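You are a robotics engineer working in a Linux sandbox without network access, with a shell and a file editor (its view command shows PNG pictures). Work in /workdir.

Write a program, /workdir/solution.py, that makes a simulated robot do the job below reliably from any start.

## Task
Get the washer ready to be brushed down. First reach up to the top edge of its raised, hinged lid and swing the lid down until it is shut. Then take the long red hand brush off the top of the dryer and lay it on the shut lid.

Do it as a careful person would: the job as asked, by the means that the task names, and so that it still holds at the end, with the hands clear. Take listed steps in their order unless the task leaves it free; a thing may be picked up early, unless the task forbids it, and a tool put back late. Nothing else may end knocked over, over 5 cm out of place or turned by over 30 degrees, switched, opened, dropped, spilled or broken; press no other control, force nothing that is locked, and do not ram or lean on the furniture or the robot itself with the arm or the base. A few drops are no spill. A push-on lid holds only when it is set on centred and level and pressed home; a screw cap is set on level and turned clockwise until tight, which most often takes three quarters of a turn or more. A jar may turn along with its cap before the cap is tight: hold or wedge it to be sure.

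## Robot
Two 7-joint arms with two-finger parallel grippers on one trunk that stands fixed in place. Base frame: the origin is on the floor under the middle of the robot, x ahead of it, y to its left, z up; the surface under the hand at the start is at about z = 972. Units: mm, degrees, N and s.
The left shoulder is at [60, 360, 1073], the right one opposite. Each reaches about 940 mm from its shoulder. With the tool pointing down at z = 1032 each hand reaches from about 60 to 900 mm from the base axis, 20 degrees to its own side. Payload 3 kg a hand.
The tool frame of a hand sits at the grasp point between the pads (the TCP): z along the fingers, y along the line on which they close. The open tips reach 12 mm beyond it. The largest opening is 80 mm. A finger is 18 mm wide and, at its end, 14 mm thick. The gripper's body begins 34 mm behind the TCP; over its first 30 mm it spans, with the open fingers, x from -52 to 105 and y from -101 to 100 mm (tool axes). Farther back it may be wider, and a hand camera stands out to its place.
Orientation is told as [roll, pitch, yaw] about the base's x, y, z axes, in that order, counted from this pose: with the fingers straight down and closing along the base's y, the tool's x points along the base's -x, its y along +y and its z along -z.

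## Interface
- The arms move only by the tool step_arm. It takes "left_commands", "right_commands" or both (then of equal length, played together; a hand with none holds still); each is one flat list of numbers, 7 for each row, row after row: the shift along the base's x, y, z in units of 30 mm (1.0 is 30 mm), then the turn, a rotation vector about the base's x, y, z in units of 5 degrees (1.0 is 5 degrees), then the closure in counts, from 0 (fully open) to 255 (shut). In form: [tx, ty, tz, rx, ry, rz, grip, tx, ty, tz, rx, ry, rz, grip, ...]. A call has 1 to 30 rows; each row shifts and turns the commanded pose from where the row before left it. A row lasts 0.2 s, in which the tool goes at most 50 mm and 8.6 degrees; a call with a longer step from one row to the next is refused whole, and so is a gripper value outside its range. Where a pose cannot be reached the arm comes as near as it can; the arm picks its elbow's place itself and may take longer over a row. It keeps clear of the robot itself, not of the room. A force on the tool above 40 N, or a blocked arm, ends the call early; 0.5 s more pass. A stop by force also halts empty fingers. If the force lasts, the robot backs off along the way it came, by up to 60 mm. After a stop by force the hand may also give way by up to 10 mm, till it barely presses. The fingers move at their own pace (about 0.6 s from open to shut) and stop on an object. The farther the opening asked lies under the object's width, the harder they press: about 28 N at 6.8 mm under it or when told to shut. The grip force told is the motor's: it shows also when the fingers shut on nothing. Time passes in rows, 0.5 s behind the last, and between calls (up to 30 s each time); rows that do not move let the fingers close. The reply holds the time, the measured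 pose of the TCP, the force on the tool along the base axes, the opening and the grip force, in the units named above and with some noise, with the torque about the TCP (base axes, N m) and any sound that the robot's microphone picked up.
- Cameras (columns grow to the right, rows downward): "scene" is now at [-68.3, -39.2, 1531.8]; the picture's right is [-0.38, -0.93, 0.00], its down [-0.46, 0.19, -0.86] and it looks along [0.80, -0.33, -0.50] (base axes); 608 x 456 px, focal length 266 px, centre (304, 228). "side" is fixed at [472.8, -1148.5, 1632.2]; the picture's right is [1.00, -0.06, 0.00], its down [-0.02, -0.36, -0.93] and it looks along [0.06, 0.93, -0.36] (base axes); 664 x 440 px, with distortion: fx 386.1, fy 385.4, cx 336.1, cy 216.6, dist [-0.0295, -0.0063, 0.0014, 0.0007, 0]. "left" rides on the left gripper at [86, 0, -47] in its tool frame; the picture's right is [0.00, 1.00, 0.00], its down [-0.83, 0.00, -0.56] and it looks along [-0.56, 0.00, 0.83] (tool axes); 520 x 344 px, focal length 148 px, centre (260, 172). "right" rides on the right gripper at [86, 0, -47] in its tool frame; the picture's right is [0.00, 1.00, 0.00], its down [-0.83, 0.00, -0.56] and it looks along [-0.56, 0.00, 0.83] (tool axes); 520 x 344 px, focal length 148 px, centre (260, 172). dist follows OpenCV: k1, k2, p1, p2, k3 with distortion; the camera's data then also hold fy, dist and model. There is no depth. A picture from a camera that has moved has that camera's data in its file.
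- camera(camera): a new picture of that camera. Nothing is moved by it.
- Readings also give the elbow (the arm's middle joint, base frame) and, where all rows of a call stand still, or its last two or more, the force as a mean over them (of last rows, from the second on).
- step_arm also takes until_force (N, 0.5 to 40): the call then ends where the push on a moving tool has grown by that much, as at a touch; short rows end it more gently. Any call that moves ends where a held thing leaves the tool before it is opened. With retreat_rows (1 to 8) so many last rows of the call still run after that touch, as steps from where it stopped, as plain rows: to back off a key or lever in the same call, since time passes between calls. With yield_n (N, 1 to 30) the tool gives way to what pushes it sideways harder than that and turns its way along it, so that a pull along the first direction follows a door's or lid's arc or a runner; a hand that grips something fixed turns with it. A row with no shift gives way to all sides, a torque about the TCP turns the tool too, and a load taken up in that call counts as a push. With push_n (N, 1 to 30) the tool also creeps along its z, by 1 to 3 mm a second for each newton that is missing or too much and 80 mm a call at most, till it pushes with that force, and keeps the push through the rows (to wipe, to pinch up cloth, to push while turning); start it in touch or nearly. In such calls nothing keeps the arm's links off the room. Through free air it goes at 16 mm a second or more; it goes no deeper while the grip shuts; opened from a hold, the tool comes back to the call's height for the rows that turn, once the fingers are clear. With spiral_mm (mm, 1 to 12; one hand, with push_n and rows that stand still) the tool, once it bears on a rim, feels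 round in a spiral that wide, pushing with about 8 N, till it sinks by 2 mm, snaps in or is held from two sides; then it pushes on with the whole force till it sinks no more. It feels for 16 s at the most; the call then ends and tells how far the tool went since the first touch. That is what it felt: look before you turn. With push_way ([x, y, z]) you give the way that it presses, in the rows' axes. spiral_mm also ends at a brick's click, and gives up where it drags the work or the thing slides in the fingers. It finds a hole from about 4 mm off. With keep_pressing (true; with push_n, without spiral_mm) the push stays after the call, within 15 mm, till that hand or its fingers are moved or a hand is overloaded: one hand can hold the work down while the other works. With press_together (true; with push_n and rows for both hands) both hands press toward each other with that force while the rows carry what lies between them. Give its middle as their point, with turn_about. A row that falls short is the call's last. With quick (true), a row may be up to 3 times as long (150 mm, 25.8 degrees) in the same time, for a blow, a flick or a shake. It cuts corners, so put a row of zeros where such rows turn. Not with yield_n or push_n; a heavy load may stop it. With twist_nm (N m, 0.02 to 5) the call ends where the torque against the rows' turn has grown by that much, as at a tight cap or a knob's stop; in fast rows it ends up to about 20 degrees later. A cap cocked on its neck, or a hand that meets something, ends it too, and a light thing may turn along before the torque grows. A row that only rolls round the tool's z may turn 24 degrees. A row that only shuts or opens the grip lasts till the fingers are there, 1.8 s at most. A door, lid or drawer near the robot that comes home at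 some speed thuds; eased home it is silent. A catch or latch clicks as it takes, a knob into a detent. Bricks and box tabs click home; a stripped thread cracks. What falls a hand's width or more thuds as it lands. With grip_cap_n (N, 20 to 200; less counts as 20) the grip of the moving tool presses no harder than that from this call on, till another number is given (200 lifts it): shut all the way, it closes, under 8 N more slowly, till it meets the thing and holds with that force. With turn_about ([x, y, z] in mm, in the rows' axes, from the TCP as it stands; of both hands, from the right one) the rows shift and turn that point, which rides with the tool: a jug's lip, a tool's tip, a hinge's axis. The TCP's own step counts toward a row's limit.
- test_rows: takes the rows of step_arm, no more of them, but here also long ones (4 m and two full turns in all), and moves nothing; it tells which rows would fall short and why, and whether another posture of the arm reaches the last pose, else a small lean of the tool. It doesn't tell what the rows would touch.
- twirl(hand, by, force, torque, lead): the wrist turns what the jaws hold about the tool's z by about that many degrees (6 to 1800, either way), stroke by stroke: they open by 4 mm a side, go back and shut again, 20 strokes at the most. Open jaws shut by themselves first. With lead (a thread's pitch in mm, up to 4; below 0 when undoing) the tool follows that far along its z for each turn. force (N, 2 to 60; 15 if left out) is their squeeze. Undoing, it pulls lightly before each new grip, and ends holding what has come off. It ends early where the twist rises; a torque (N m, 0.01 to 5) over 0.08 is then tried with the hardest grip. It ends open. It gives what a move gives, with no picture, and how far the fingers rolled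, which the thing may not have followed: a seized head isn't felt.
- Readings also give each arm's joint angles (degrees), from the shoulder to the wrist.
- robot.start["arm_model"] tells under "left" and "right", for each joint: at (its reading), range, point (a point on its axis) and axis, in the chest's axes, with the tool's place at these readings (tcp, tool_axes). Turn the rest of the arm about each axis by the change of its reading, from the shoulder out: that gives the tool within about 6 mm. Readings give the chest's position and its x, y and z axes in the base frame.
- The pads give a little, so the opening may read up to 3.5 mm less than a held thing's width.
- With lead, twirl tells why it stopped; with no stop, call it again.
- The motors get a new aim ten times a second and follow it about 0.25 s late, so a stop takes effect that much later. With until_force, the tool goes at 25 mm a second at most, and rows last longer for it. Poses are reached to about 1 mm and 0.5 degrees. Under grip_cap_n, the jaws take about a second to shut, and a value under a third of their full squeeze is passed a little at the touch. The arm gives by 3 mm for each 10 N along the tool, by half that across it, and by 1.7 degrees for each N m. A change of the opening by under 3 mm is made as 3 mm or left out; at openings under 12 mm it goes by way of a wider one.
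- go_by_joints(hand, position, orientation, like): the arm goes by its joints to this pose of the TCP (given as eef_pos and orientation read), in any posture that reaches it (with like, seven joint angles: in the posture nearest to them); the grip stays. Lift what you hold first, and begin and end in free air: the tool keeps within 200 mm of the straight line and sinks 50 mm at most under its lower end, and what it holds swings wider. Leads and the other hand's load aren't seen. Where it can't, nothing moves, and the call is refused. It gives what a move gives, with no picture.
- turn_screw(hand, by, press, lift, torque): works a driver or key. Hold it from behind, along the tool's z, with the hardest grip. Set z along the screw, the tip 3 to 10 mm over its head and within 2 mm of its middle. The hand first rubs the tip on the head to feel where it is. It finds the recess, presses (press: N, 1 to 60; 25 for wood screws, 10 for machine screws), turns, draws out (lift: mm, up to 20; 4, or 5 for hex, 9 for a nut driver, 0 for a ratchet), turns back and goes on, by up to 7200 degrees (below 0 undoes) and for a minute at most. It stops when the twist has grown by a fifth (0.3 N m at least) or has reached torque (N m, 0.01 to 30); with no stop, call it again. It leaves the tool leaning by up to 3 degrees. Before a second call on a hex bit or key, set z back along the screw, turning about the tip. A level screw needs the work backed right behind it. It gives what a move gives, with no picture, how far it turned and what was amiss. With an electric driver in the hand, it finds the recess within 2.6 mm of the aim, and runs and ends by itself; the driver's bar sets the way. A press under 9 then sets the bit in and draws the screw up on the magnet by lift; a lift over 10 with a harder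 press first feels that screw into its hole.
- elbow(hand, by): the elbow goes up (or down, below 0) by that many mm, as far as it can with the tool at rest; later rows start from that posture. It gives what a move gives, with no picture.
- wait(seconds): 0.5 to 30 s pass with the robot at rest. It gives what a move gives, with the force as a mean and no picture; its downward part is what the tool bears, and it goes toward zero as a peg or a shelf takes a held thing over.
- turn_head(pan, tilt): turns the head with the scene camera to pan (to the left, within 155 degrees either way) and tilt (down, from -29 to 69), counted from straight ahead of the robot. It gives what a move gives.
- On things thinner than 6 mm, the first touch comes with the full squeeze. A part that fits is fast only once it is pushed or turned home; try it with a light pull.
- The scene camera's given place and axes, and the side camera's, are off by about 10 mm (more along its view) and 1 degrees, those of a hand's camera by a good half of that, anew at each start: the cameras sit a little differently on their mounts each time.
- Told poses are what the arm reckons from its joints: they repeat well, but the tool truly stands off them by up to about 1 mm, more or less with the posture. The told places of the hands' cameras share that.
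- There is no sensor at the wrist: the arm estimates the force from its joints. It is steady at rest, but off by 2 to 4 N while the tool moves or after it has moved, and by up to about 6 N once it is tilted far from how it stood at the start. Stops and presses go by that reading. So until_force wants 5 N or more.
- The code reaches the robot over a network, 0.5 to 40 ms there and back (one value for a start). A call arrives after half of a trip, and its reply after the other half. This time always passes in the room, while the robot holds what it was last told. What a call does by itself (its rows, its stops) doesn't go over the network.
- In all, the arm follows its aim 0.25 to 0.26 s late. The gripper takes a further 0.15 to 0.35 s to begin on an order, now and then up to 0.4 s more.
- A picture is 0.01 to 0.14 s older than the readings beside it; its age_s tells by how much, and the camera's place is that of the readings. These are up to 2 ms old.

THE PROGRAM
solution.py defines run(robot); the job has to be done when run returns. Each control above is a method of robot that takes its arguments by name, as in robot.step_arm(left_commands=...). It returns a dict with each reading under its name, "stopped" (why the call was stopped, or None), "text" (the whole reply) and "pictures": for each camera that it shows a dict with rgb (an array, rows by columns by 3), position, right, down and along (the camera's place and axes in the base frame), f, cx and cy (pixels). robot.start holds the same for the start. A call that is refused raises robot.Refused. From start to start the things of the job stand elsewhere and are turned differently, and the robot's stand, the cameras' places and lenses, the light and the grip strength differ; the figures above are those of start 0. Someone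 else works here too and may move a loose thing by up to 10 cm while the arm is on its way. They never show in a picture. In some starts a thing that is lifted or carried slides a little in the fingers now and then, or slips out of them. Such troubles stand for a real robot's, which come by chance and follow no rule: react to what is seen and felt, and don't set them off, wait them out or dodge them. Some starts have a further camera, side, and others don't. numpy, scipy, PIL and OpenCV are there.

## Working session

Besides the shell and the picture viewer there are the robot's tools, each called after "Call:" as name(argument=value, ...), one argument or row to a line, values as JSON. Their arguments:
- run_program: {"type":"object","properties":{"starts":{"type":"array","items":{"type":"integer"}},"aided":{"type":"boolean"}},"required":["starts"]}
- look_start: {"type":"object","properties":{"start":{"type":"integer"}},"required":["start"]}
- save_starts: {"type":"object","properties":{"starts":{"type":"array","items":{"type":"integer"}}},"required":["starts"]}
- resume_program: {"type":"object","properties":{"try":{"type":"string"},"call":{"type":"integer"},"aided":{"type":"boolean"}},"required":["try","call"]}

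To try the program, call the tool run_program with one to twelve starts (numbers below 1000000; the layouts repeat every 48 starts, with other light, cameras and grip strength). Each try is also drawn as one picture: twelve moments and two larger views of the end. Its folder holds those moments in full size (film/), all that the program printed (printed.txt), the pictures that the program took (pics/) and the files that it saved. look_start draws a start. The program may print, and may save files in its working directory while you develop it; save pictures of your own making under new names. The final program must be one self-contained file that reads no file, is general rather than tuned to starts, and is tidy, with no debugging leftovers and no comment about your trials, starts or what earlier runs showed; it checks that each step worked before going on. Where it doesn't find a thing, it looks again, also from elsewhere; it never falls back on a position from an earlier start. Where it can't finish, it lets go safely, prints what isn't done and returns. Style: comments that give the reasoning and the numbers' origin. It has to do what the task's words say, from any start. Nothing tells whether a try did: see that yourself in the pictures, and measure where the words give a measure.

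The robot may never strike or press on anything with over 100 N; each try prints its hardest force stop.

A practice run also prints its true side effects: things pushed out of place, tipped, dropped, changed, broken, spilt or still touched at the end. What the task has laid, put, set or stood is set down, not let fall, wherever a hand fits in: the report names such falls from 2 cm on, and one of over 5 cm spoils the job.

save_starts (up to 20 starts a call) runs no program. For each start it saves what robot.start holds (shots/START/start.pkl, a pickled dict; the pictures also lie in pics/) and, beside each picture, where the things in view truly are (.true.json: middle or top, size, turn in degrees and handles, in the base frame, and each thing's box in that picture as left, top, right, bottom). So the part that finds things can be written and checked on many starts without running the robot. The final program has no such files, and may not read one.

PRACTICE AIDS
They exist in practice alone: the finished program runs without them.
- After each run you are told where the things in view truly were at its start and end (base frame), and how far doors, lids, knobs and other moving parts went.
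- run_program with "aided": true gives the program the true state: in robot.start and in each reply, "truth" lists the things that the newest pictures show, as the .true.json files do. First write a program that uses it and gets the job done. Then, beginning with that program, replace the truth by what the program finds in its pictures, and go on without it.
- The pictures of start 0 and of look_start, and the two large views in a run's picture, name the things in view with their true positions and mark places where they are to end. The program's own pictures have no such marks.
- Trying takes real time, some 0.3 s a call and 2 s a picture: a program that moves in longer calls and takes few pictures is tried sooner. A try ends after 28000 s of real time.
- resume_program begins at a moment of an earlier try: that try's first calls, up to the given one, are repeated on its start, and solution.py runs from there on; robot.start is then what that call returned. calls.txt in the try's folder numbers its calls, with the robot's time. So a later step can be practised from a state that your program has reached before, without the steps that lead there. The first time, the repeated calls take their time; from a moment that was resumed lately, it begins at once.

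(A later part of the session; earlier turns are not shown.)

View /workdir/dev/m1.png

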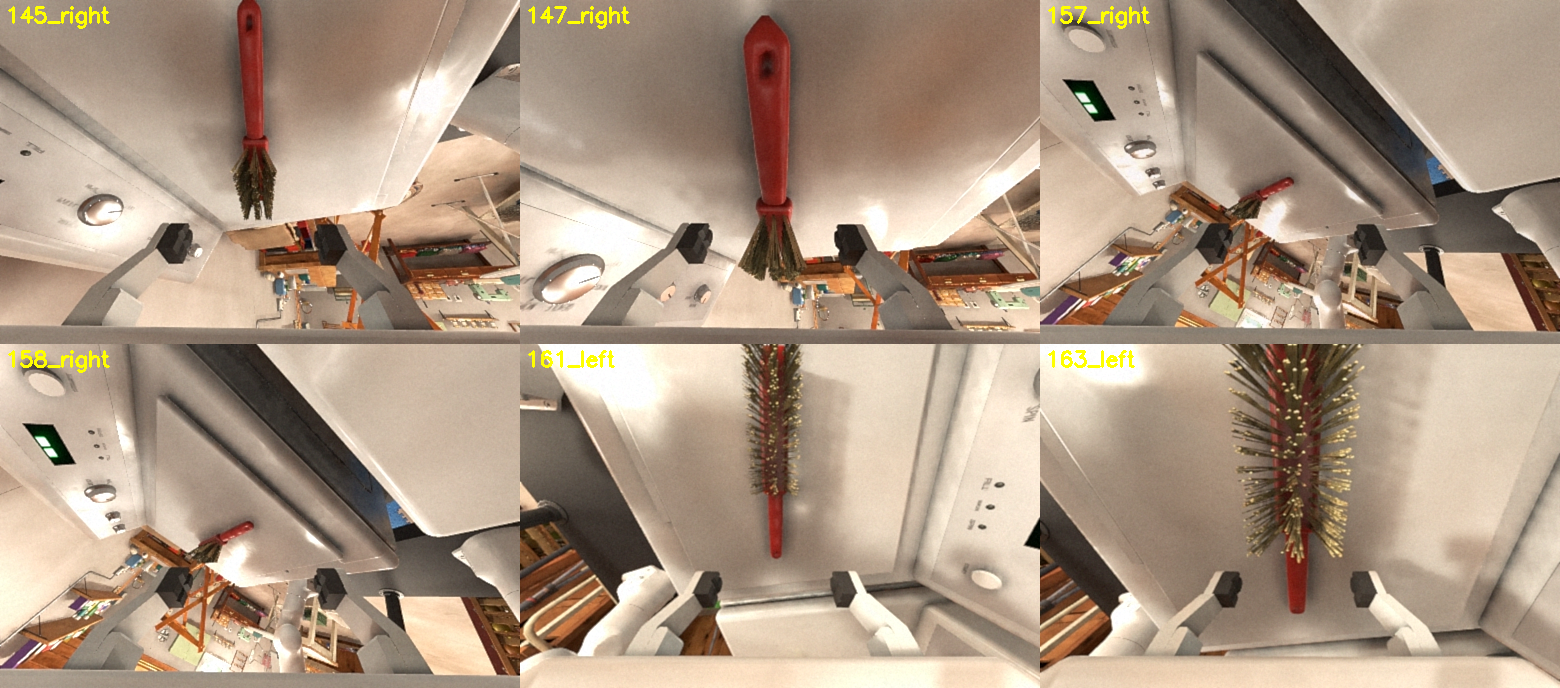

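```bash
cd /workdir; cat dev/build.sh; wc -l dev/p*.py; cat dev/p1_motion.py dev/p2_view.py
```

```text
#!/bin/bash
cd /workdir
cat dev/p1_motion.py dev/p2_view.py dev/p3_washer.py dev/p4_brush.py dev/p5_lid.py dev/p6_job.py > dev/final.py
cp dev/final.py solution.py
for f in "$@"; do cat dev/$f.py >> solution.py; done
python3 -m py_compile solution.py && wc -l solution.py; rm -rf __pycache__
  183 dev/p1_motion.py
  105 dev/p2_view.py
  115 dev/p3_washer.py
  138 dev/p4_brush.py
  107 dev/p4_old.py
  171 dev/p5_lid.py
  263 dev/p6_job.py
  228 dev/p6_old.py
 1310 total
import collections
import itertools

import cv2
import numpy as np
from scipy.ndimage import map_coordinates
from scipy.optimize import least_squares, minimize
from scipy.spatial.transform import Rotation

X, Y, Z = np.eye(3)


class GiveUp(Exception):
    """A step cannot be finished; the message says what is not done."""


def turn(axis, degrees):
    return Rotation.from_rotvec(np.asarray(axis, float) * degrees, degrees=True).as_matrix()


def turn_between(first, second):
    """Rotation vector in degrees, base axes, that takes one attitude to the other."""
    return Rotation.from_matrix(second @ first.T).as_rotvec(degrees=True)


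def unit(vector):
    return vector / np.linalg.norm(vector)


# ------------------------------------------------------------------------------- the arms

DOWN = np.diag([-1.0, 1.0, -1.0])  # tool axes at orientation [0, 0, 0]
OPEN = 80.0                        # largest opening
TIP = 12.0                         # the finger tips reach this far beyond the TCP
JOINT_MARGIN = 6.0                 # degrees kept from the joints' limits when planning


class Arm:
    """One arm: its readings, its kinematics and straight moves through given poses."""

    def __init__(self, robot, name):
        self.robot, self.name = robot, name
        self.reply = robot.start
        self.opening = OPEN
        self.aim = (self.position, self.attitude)
        self.mounts = []  # what its camera's pictures have told of the camera's true place
        model = robot.start["arm_model"][name]
        chest, axes = np.array(robot.start["chest position"]), np.array(robot.start["chest axes"])
        self.zero = np.array(model["at"])
        self.limits = np.array(model["range"])
        self.points = chest + np.array(model["point"]) @ axes
        self.axes = np.array([unit(axis) for axis in np.array(model["axis"]) @ axes])
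        self.tool = (chest + np.array(model["tcp"]) @ axes, (np.array(model["tool_axes"]) @ axes).T)
        self.shoulder = self.points[0]

    @property
    def position(self):
        return np.array(self.reply[self.name + "_eef_pos"], float)

    @property
    def attitude(self):
        angles = self.reply[self.name + "_orientation"]
        return Rotation.from_euler("xyz", angles, degrees=True).as_matrix() @ DOWN

    @property
    def width(self):
        return self.reply[self.name + "_grip_width"]

    @property
    def joints(self):
        return np.array(self.reply[self.name + "_joint angles"], float)

    def forward(self, joints):
        """TCP, tool axes and Jacobian (per radian) at these joint angles."""
        turns = Rotation.from_rotvec(self.axes * (joints - self.zero)[:, None], degrees=True)
        total, shift, points, axes = np.eye(3), np.zeros(3), [], []
        for point, axis, step in zip(self.points, self.axes, turns.as_matrix()):
            points.append(total @ point + shift)
            axes.append(total @ axis)
            shift = shift + total @ (point - step @ point)
            total = total @ step
        tcp, axes = total @ self.tool[0] + shift, np.array(axes)
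        return tcp, total @ self.tool[1], np.hstack([np.cross(axes, tcp - points), axes]).T

    def solve(self, position, attitude, seed):
        """Joint angles near the seed that reach the pose with some room to spare, or None."""
        low, high = self.limits[:, 0] + JOINT_MARGIN, self.limits[:, 1] - JOINT_MARGIN
        low[3] = 42.0  # the elbow is straight at 27 degrees; 15 more leave some 6 mm of reach
        weight = np.array([1, 1, 1, 300, 300, 300.0])  # a radian counts as 300 mm
        joints = np.clip(seed, low, high)
        for _ in range(40):
            tcp, axes, jacobian = self.forward(joints)
            error = weight * np.r_[position - tcp, np.radians(turn_between(axes, attitude))]
            if np.linalg.norm(error) < 1:
                return joints
            jacobian = weight[:, None] * jacobian
            for _ in range(2):  # the second pass leaves out joints that push against a limit
                step = np.degrees(jacobian.T @ np.linalg.solve(jacobian @ jacobian.T + 200 * np.eye(6), error))
                jacobian[:, ((joints <= low) & (step < 0)) | ((joints >= high) & (step > 0))] = 0
            if np.abs(step).max() < 0.02:
                break
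            joints = np.clip(joints + step * min(1, 20 / np.abs(step).max()), low, high)
        return None

    def posture(self, position, attitude):
        """The plain elbow-up posture for a pose, or None where it is out of reach."""
        offset = position - 200 * attitude[:, 2] - self.shoulder  # about where the wrist is
        heading = np.degrees(np.arctan2(offset[1], offset[0]))
        seed = np.array([heading * self.axes[0][2], 0, 0, 90, 0, 70, 0])
        _, axes, jacobian = self.forward(seed)
        roll = Rotation.from_matrix(attitude @ axes.T).as_quat()
        twist = 2 * np.degrees(np.arctan2(roll[:3] @ jacobian[3:, 6], roll[3]))
        middle = self.limits[6].mean()
        seed[6] = middle + (twist - middle + 180) % 360 - 180
        joints = self.solve(position, attitude, seed)
        # Postures that the solver twists far out of the arm's upright plane are not wanted.
        return joints if joints is not None and abs(joints[2]) < 45 and abs(joints[4]) < 75 else None

    def swing_to(self, position, attitude):
        """Go by the joints through free air, so that the posture on arrival is known."""
        joints = self.posture(position, attitude)
        if joints is None:
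            raise GiveUp(f"the {self.name} arm does not reach {np.round(position)}")
        angles = Rotation.from_matrix(attitude @ DOWN).as_euler("xyz", degrees=True)
        self.reply = self.robot.go_by_joints(hand=self.name, position=position.tolist(),
                                             orientation=angles.tolist(), like=joints.tolist())
        self.aim = (position, attitude)
        if np.linalg.norm(self.position - position) > 15:
            raise GiveUp(f"the {self.name} arm was stopped on its way: {self.reply['stopped']}")

    def follows(self, poses, joints):
        """Whether the arm can go straight through the poses from these joint angles."""
        here, facing, _ = self.forward(joints)
        for position, attitude, *_ in poses:
            twist = turn_between(facing, attitude)
            count = 1 + int(max(np.linalg.norm(position - here) / 100, np.linalg.norm(twist) / 30))
            for share in np.arange(1, count + 1) / count:
                joints = self.solve(here + share * (position - here), turn(twist, share) @ facing, joints)
                if joints is None:
                    return False
            here, facing = position, attitude
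        return True

    def within_reach(self, position, attitude):
        """The position, drawn level toward the shoulder as far as is needed to reach it."""
        inward = unit((self.shoulder - position) * [1, 1, 0])
        for distance in range(0, 400, 15):
            if self.posture(position + distance * inward, attitude) is not None:
                return position + distance * inward
        raise GiveUp(f"the {self.name} arm does not get near {np.round(position)}")

    def move(self, *poses, speed=150.0, spin=30.0, rest=0, **options):
        """Go straight through (position, attitude[, opening]) poses at mm/s and degrees/s.

        Rows count from the commanded pose, which differs from the measured one under load,
        so they are reckoned from the last aim. Returns why the move was stopped, or None.
        """
        here, facing = self.aim
        rows = []
        for position, attitude, *opening in poses:
            shift, twist = position - here, turn_between(facing, attitude)
            seconds = max(np.linalg.norm(shift) / speed, np.linalg.norm(twist) / spin)
            count = max(1, int(np.ceil(seconds / 0.2)))  # a row lasts 0.2 s
            last = opening[0] if opening else self.opening
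            for gap in np.linspace(self.opening, last, count + 1)[1:]:
                rows.append([*(shift / count / 30), *(twist / count / 5), round(255 * (1 - gap / OPEN))])
            here, facing, self.opening = position, attitude, last
        rows += [[0] * 6 + [round(255 * (1 - self.opening / OPEN))]] * rest
        self.aim = (here, facing)
        for first in range(0, len(rows), 30):
            commands = [float(value) for row in rows[first:first + 30] for value in row]
            self.reply = self.robot.step_arm(**{self.name + "_commands": commands}, **options)
            if self.reply["stopped"]:
                self.aim = (self.position, self.attitude)
                return self.reply["stopped"]
        return None

    def shift(self, offset, **options):
        return self.move((self.aim[0] + offset, self.aim[1]), **options)

    def set_opening(self, opening):
        """Work the fingers with the tool at rest; the row lasts until they are there."""
        self.move((*self.aim, opening), rest=1)


# ---------------------------------------------------------------------------- the cameras

class View:
    """One picture with its camera. The mount corrects the camera's told place:
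    a shift in mm and a turn in degrees, both in the camera's own axes."""

    def __init__(self, picture, mount=None):
        self.picture = picture
        self.rgb = np.ascontiguousarray(picture["rgb"][:, :, :3], np.uint8)
        self.origin = np.array(picture["position"], float)
        self.axes = np.array([picture["right"], picture["down"], picture["along"]], float)
        self.mount = np.zeros(6) if mount is None else mount
        # Steps in the logarithm of the brightness hardly depend on the exposure.
        self.shade = np.log(cv2.GaussianBlur(self.rgb.mean(axis=2, dtype=np.float32), (0, 0), 0.7) + 12)
        self.clear = np.ones(self.shade.shape, np.uint8)  # 0 where the hand itself is in the way

    def project(self, points, mount=None):
        """Pixels (column, row) of base-frame points; far outside for those behind the camera."""
        mount = self.mount if mount is None else mount
        local = ((points - self.origin) @ self.axes.T - mount[:3]) @ turn(mount[3:], 1)
        x, y = np.moveaxis(local[..., :2] / np.maximum(local[..., 2:], 1), -1, 0)
        lens = self.picture
        if lens.get("dist") is not None:
            k1, k2, p1, p2, k3 = lens["dist"]
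            r2 = np.minimum(x * x + y * y, 5)  # the polynomial folds back far outside the picture
            gain = 1 + r2 * (k1 + r2 * (k2 + r2 * k3))
            x, y = (x * gain + 2 * p1 * x * y + p2 * (r2 + 2 * x * x),
                    y * gain + 2 * p2 * x * y + p1 * (r2 + 2 * y * y))
        pixels = np.stack([lens["cx"] + lens["f"] * x, lens["cy"] + lens.get("fy", lens["f"]) * y], -1)
        return np.where(local[..., 2:] > 1, np.clip(pixels - 0.5, -9999, 9999), -9999)

    def inside(self, pixels, margin=2):
        size = np.array(self.shade.shape[::-1])
        return np.all((pixels > margin) & (pixels < size - 1 - margin), axis=-1)


def sample(image, pixels):
    """The image's values at fractional pixels; outside it, those of its border."""
    return map_coordinates(image, [pixels[..., 1], pixels[..., 0]], order=1, mode="nearest")


def corners(*spans):
    return np.array(list(itertools.product(*spans)), float)


# The black pad on each open finger, in tool axes, from close pictures of the hand.
PAD = ((-9.0, 9.0), (41.0, 49.2), (-4.3, 11.5))


def find_mount(view, arm):
    """A hand camera sits some 5 mm off its told place. The shift that lays both open pads
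    on their dark outlines in the picture corrects that. Returns (mount, contrast)."""
    points, normals = [], []
    for side in (1, -1):
        box = arm.position + (corners(*PAD) * [1, side, 1]) @ arm.attitude.T
        pixels = view.project(box, np.zeros(6))
        ring = cv2.convexHull(pixels.astype(np.float32), returnPoints=False).ravel()
        for a, b in zip(ring, np.roll(ring, 1)):
            along = pixels[b] - pixels[a]
            outward = unit(along[::-1] * [1, -1])
            outward *= np.sign(outward @ (pixels[a] - pixels.mean(axis=0)))
            for share in np.linspace(0, 1, int(np.linalg.norm(along) / 2) + 2)[1:-1]:
                points.append(box[a] + share * (box[b] - box[a]))
                normals.append(outward)
    points, normals = np.array(points), np.array(normals)
    best = np.zeros(3)
    for step, count, probe in ((2.0, 10, 3.0), (0.4, 5, 1.5)):
        shifts = best + corners(*[step * np.arange(-count, count + 1)] * 3) * [1, 1, 1.6]
        pixels = view.project(points - (shifts @ view.axes)[:, None], np.zeros(6))
        steps = sample(view.shade, pixels + probe * normals) - sample(view.shade, pixels - probe * normals)
        contrast = np.clip(steps, -0.7, 0.7).mean(axis=1)
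        best = shifts[np.argmax(contrast)]
    return np.r_[best, 0, 0, 0], contrast.max()


def mask_hand(view, arm):
    """Mark the open fingers and the gripper's body, which hide what is behind them."""
    finger = np.vstack([corners(*PAD), corners((-12, 12), (45, 85), [-34])])
    for body in (finger, finger * [1, -1, 1], corners((-32, 22), (-101, 101), (-34, -45))):
        pixels = view.project(arm.position + body @ arm.attitude.T)
        cv2.fillConvexPoly(view.clear, cv2.convexHull(np.int32(pixels)), 0)


def hand_view(arm, picture=None, calibrate=False):
    """A view from the open hand. Calibrate only with nothing dark close to the pads."""
    if picture is None:
        picture = arm.robot.camera(camera=arm.name)["pictures"][arm.name]
    view = View(picture)
    if calibrate:
        mount, contrast = find_mount(view, arm)
        if contrast > 0.25:  # pads that are laid right give 0.35 or more
            arm.mounts.append(mount)
    if arm.mounts:
        view.mount = np.median(arm.mounts, axis=0)
    mask_hand(view, arm)
    return view


def head_views(robot):
    """Views from the head, turned across all that lies in front of the robot."""
    for pan in (0, -35, 35):
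        robot.turn_head(pan=pan, tilt=35)
        yield View(robot.camera(camera="scene")["pictures"]["scene"])
```

```bash
cd /workdir; cat dev/p3_washer.py dev/p4_brush.py
```

```text
# ----------------------------------------------------------------------------- the washer

# The machines' shapes were measured from pictures and by touch. Washer axes: the origin is the
# middle of the hinge, x points to the back, y along the hinge to the left, z up.
TOP = 972.0                            # height of the tops, as the task gives it
HINGE_RISE = 12.0                      # the hinge's axis lies this far above the tops
TOPS_X, TOPS_Y = (-600.0, 90.0), (-1090.0, 350.0)  # both tops: the dryer stands to the right
RIM_X, RIM_Y, RIM_Z = (-394.0, -13.3), (-242.0, 255.6), -38.8  # lower rim of the dark opening
# On the lid, r runs from the hinge to the free edge and n from its middle plane outward.
LID_LENGTH, LID_HALF_WIDTH, LID_FACE = 402.0, 278.0, 8.0
LIP_R, LIP_N = 416.0, -2.0             # lower edge of the lip, which is 220 mm wide
BUMPERS = ((382.1, -10.2, 243.5), (382.1, -10.2, -248.5))  # r, n, y of two black dots inside


class Washer:
    """The washer's place: the middle of its hinge and its turn about the vertical."""

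    def __init__(self, hinge, yaw):
        self.hinge, self.yaw, self.axes = np.array(hinge, float), yaw, turn(Z, yaw)
        self.top = self.hinge[2] - HINGE_RISE
        self.lid_top = self.hinge[2] + LID_FACE

    def at(self, local):
        return self.hinge + np.asarray(local, float) @ self.axes.T

    def local(self, points):
        return (points - self.hinge) @ self.axes

    def has_on_top(self, point):
        x, y, _ = self.local(point)
        return TOPS_X[0] < x < TOPS_X[1] and TOPS_Y[0] < y < TOPS_Y[1]

    def lid_margin(self, points):
        """How far inside the shut lid's outline the points lie; below 0 they are off it."""
        x, y, _ = np.moveaxis(self.local(points), -1, 0)
        return np.min([-x, LID_LENGTH + x, LID_HALF_WIDTH - np.abs(y)], axis=0)

    def surface(self, points):
        """Height of what lies under the points once the lid is shut."""
        return np.where(self.lid_margin(points) > 0, self.lid_top, self.top)

    def on_lid(self, angle, r, n, y):
        """Base-frame point of the lid when it stands open by the angle."""
        cos, sin = np.cos(np.radians(angle)), np.sin(np.radians(angle))
        return self.at(np.stack(np.broadcast_arrays(n * sin - r * cos, y, n * cos + r * sin), -1))


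def search_opening(view):
    """Look all over the tops' plane for the opening, a dark rectangle in a bright frame.
    Returns (washer, score); the score is the brightness step at the second weakest side."""
    cell, probe = 5.0, 4  # mm a cell; the step is taken over 20 mm to either side of an edge
    xs, ys = np.arange(-100, 1400, cell), np.arange(-1100, 1100, cell)
    grid = corners(xs, ys, [TOP + HINGE_RISE + RIM_Z]).reshape(len(xs), len(ys), 3)
    deep, wide = (int(round((span[1] - span[0]) / cell)) for span in (RIM_X, RIM_Y))
    best = (-np.inf, None, 0.0)
    for yaw in range(-24, 25, 3):
        pixels = view.project(grid @ turn(Z, yaw).T)
        flat = np.where(view.inside(pixels), sample(view.shade, pixels), np.nan)
        sides = []
        for axis, across, along in ((0, deep, wide), (1, wide, deep)):
            step = np.nan_to_num(np.roll(flat, -probe, axis) - np.roll(flat, probe, axis))
            size = (along, 3) if axis == 0 else (3, along)
            rise = cv2.blur(np.clip(step, -0.6, 0.6), size)
            sides += [np.roll(rise, -(across // 2), axis), -np.roll(rise, across // 2, axis)]
        sides = np.sort(sides, axis=0)
        total = sides.sum(axis=0) + sides[0] + sides[1]  # weak sides count twice
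        peak = np.unravel_index(np.argmax(total), total.shape)
        if total[peak] > best[0]:
            hinge = turn(Z, yaw) @ (grid[peak] - [np.mean(RIM_X), np.mean(RIM_Y), RIM_Z])
            best = (total[peak], Washer(hinge, yaw), sides[1][peak])
    return best[1:]


def fit_opening(view, washer):
    """Lay the rim on its edges in a picture from above. The rim's known size gives the height.
    Returns (washer, share of the rim's points that lie within a pixel of an edge)."""
    xs, ys = (np.linspace(*span, 27)[1:-1] for span in (RIM_X, RIM_Y))
    rim = np.vstack([corners(RIM_X, ys, [RIM_Z]), corners(xs, RIM_Y, [RIM_Z])])
    outward = np.vstack([corners((-1, 1), 0 * ys, [0]), corners(0 * xs, (-1, 1), [0])])
    state = np.r_[washer.hinge, washer.yaw, 0, 0, 0]  # the last three turn the camera

    def project(state, points=rim):
        return view.project(Washer(state[:3], state[3]).at(points), view.mount + np.r_[0, 0, 0, state[4:]])

    for reach in (9, 4, 2):  # pixels searched to either side of the rim
        pixels = project(state)
        normals = (project(state, rim + np.cross(outward, Z)) - pixels)[:, ::-1] * [1, -1]
        normals *= np.sum((project(state, rim + outward) - pixels) * normals, axis=1, keepdims=True)
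        normals /= np.linalg.norm(normals, axis=1, keepdims=True) + 1e-9
        probes = pixels[:, None] + np.arange(-reach, reach, 0.1)[:, None] * normals[:, None]
        steps = sample(view.shade, probes + normals[:, None]) - sample(view.shade, probes - normals[:, None])
        edges = probes[np.arange(len(rim)), steps.argmax(axis=1)]
        seen = view.inside(edges) & (steps.max(axis=1) > 0.12)

        def misfit(state):  # a third of a degree on the mount weighs as much as a pixel
            return np.r_[np.sum((project(state) - edges) * normals, axis=1)[seen], 3 * state[4:]]

        state = least_squares(misfit, state, loss="soft_l1", f_scale=0.4).x
    return Washer(state[:3], state[3]), np.sum(np.abs(misfit(state)[:-3]) < 1) / len(rim)


def find_lid_angle(view, washer):
    """The angle at which both bumpers fall on dark dots. Returns (angle, the weaker dot's depth)."""
    ring = cv2.circle(np.zeros((11, 11), np.uint8), (5, 5), 5, 1)
    dots = cv2.erode(view.shade, ring) - view.shade  # how much darker than all that is around it
    # The hinge and the camera may be some mm off, and a camera that is turned a little shifts
    # the two dots unequally along the lid. The angle shows in how far apart they are.
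    angles, slack = np.arange(75, 108, 0.2), np.arange(-12, 12.5, 0.5)
    angle, across, along = np.meshgrid(angles, slack, slack, indexing="ij")
    depths = np.array([sample(dots, view.project(washer.on_lid(angle, r + along, n, y + across))).max(axis=2)
                       for r, n, y in BUMPERS])
    best = np.unravel_index(np.argmax(depths.sum(axis=0) + depths.min(axis=0)), depths.shape[1:])
    return angles[best[0]], depths.min(axis=0)[best]


# ------------------------------------------------------------------------------ the brush

def loft(*sections):
    """Corners of a convex body from (x, half width, bottom, top) cross sections."""
    angles = np.radians(np.arange(22.5, 360, 45))
    ring = np.stack([0 * angles, np.cos(angles), np.sin(angles)], -1) / np.cos(angles[0])
    return np.vstack([[x, 0, (low + high) / 2] + ring * [0, half, (high - low) / 2]
                      for x, half, low, high in sections])


# The brush in its own axes, measured from pictures at close range: it stands on its bristles,
# and x runs from the middle of its length toward the head.
HEAD = loft((-17, 15, 43, 60), (-12, 17, 43, 60), (100, 17, 43, 60), (139, 12.5, 43, 60))
HANDLE = loft((-141, 7, 61, 69), (-106, 10.5, 54, 73), (8, 11, 48, 66))
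BRISTLES = np.vstack([corners((-6, 132), (-12, 12), [43]), corners((-12, 142), (-18, 18), [0])])
BRUSH_HALF_LENGTH = 142.0
BALANCE_X = 35.0  # about where it balances
# Head and bristles make a block, 36 wide and 62 high, over this span in x and with this middle.
BLOCK_X, BLOCK_MIDDLE = (-12.0, 135.0), np.array([0, 0, 31.0])
# For each roll that the brush can rest in: how far its underside lies below the block's middle.
UNDERSIDE_X = (-141, -110, -18, -12, 8, 12, 142)
UNDERSIDES = {0: (-30, -23, -19, 31, 31, 31, 31), 90: (7, 11, 11, 18, 18, 18, 18),
              180: (38, 44, 37, 36, 35, 29, 29)}


class Brush:
    """The brush at rest on the machines, where it may also lean on the shut lid's edge. The yaw
    is the way that its head points; it stands at a roll of 0, or lies at 90, -90 or 180."""

    def __init__(self, washer, x, y, yaw, roll):
        self.yaw, self.roll, self.axes = yaw, roll, turn(Z, yaw)
        self.foot = np.array([x, y, washer.top])
        xs = np.linspace(-BRUSH_HALF_LENGTH, BRUSH_HALF_LENGTH, 48)
        spine = np.c_[xs, 0 * xs, 29 * (xs < BLOCK_X[0])] @ turn(X, roll).T  # the handle is 29 mm higher
        support = washer.surface(self.at(spine)) + np.interp(xs, UNDERSIDE_X, UNDERSIDES[abs(roll)])
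        # It settles at the tilt that brings its balance point lowest.
        tilts = np.linspace(-15, 15, 61)
        slopes = np.sin(np.radians(tilts))
        heights = (support + np.outer(slopes, xs)).max(axis=1)
        best = np.argmin(heights - slopes * BALANCE_X)
        self.middle = np.array([x, y, heights[best]])
        self.own_axes = self.axes @ turn(Y, tilts[best]) @ turn(X, roll)

    def at(self, local):
        """Base-frame points from level axes under the brush."""
        return self.foot + np.asarray(local, float) @ self.axes.T

    def on_brush(self, own):
        """Base-frame points from the brush's own axes."""
        return self.middle + (own - BLOCK_MIDDLE) @ self.own_axes.T

    def outline(self):
        return self.on_brush(np.vstack([HEAD, HANDLE, BRISTLES]))


def brush_colours(view):
    """How red and how bristly each pixel looks, from 0 to 1. Wood and the orange rack are told
    from red by their green. Bristles are straw coloured, or show as thin dark lines."""
    bright = np.median(view.rgb[view.shade >= np.median(view.shade)], axis=0)  # the white machines
    rgb = np.float32(view.rgb * bright.mean() / (bright + 1))                  # without the colour cast
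    red, green, blue = np.moveaxis(rgb, -1, 0)
    plastic = np.clip(((red - green) / (red + 10) - 0.2) / 0.35, 0, 1) * (green - blue < 0.2 * red)
    red, green, blue = np.moveaxis(cv2.GaussianBlur(rgb, (0, 0), 1), -1, 0)
    straw = np.clip(((green - blue) / (green + 10) - 0.1) / 0.12, 0, 1)
    lines = np.clip(cv2.morphologyEx(view.shade, cv2.MORPH_BLACKHAT, np.ones((7, 7), np.uint8)) / 0.2 - 1, 0, 1)
    bristly = np.maximum(straw, lines) * (red - green < 0.35 * red)
    bristly = cv2.morphologyEx(bristly, cv2.MORPH_CLOSE, np.ones((7, 7), np.uint8))  # fill their gaps
    return np.stack([plastic, bristly], -1) * view.clear[..., None]


def overlap(view, colours, brush):
    """Shared over joint area of the brush's colours in the picture and the brush as drawn.
    Red may show between the bristles, and straw colour beside them may be soap or wood."""
    parts = [(view.project(brush.on_brush(part)), colour)
             for part, colour in ((BRISTLES, (0, 1)), (HEAD, (1, 0)), (HANDLE, (1, 0)))]
    if (view.origin - brush.on_brush(43 * Z)) @ brush.own_axes[:, 2] < 0:
        parts.reverse()  # the camera is on the bristles' side, so they are drawn last
    pixels = np.vstack([part for part, _ in parts])
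    left, top = np.maximum(pixels.min(axis=0) - 20, 0).astype(int)
    right, bottom = np.maximum(pixels.max(axis=0) + 20, 0).astype(int)
    seen, clear = colours[top:bottom, left:right], view.clear[top:bottom, left:right]
    if seen.size == 0:
        return 0.0
    drawn = np.zeros((3 * seen.shape[0], 3 * seen.shape[1], 2), np.float32)  # three times as fine
    for part, colour in parts:
        ahead = part[part[:, 0] > -9999]
        if len(ahead) > 2:
            cv2.fillConvexPoly(drawn, cv2.convexHull(np.int32(3 * (ahead - [left, top]) + 1.5)), colour)
    drawn = cv2.resize(drawn, clear.shape[::-1], interpolation=cv2.INTER_AREA) * clear[..., None]
    red, straw = np.moveaxis(drawn, -1, 0)
    shared = np.minimum(drawn, seen).sum(axis=(0, 1))
    joint = np.array([np.maximum(red, seen[..., 0] * (1 - straw)).sum(), straw.sum()])
    weights = [1, 0.5]  # the ragged bristles tell less than the sharp red edges
    return shared @ weights / (joint @ weights + 10)


def fit_brush(view, colours, washer, guess, rounds=120):
    """Shift and turn the guess until it covers the colours best. Returns (brush, overlap)."""
    def moved(change):
        x, y, _ = guess.at([change[0], change[1], 0])
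        return Brush(washer, x, y, guess.yaw + change[2], guess.roll)

    simplex = np.vstack([np.zeros(3), np.diag([12.0, 5.0, 3.0])])
    fit = minimize(lambda change: -overlap(view, colours, moved(change)), np.zeros(3), method="Nelder-Mead",
                   options={"initial_simplex": simplex, "maxfev": rounds, "xatol": 0.2, "fatol": 0.002})
    return moved(fit.x), -fit.fun


def search_brush(view, washer):
    """Look for the brush on both tops, in each way that it can rest. Returns (brush, overlap)."""
    colours, cell = brush_colours(view), 4.0
    xs, ys = np.arange(*TOPS_X, cell), np.arange(*TOPS_Y, cell)
    grid = washer.at(corners(xs, ys, [0]))
    fits = []
    for roll in (0, 90, -90, 180):
        middle = Brush(washer, 0, 0, 0, roll).on_brush(HANDLE).mean(axis=0) - washer.top * Z
        grid[:, 2] = washer.surface(grid) + middle[2]
        pixels = view.project(grid)
        flat = (view.inside(pixels, 0) & (sample(colours[..., 0], pixels) > 0.5)).reshape(len(xs), len(ys))
        _, labels = cv2.connectedComponents(np.uint8(flat))
        areas = np.bincount(labels.ravel())[1:] * cell ** 2
        for label in np.argsort(-areas)[:2]:
            if areas[label] < 600:  # a quarter of the handle
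                continue
            points = grid[labels.ravel() == label + 1, :2]
            centre = points.mean(axis=0)
            axis = np.linalg.svd(points - centre, full_matrices=False)[2][0]
            along = (points - centre) @ axis
            # Either end may be cut off or hidden, and either may be the head.
            for shift, sign in itertools.product(
                    (along.min() + BRUSH_HALF_LENGTH, along.max() - BRUSH_HALF_LENGTH), (1, -1)):
                yaw = np.degrees(np.arctan2(sign * axis[1], sign * axis[0]))
                x, y = centre + shift * axis - (turn(Z, yaw) @ (middle[1] * Y))[:2]
                fits.append(fit_brush(view, colours, washer, Brush(washer, x, y, yaw, roll), rounds=25))
    fits = [fit_brush(view, colours, washer, guess) for guess, _ in sorted(fits, key=lambda fit: -fit[1])[:4]]
    return max((fit for fit in fits if washer.has_on_top(fit[0].at(BALANCE_X * X))), key=lambda fit: fit[1], default=(None, 0.0))
```

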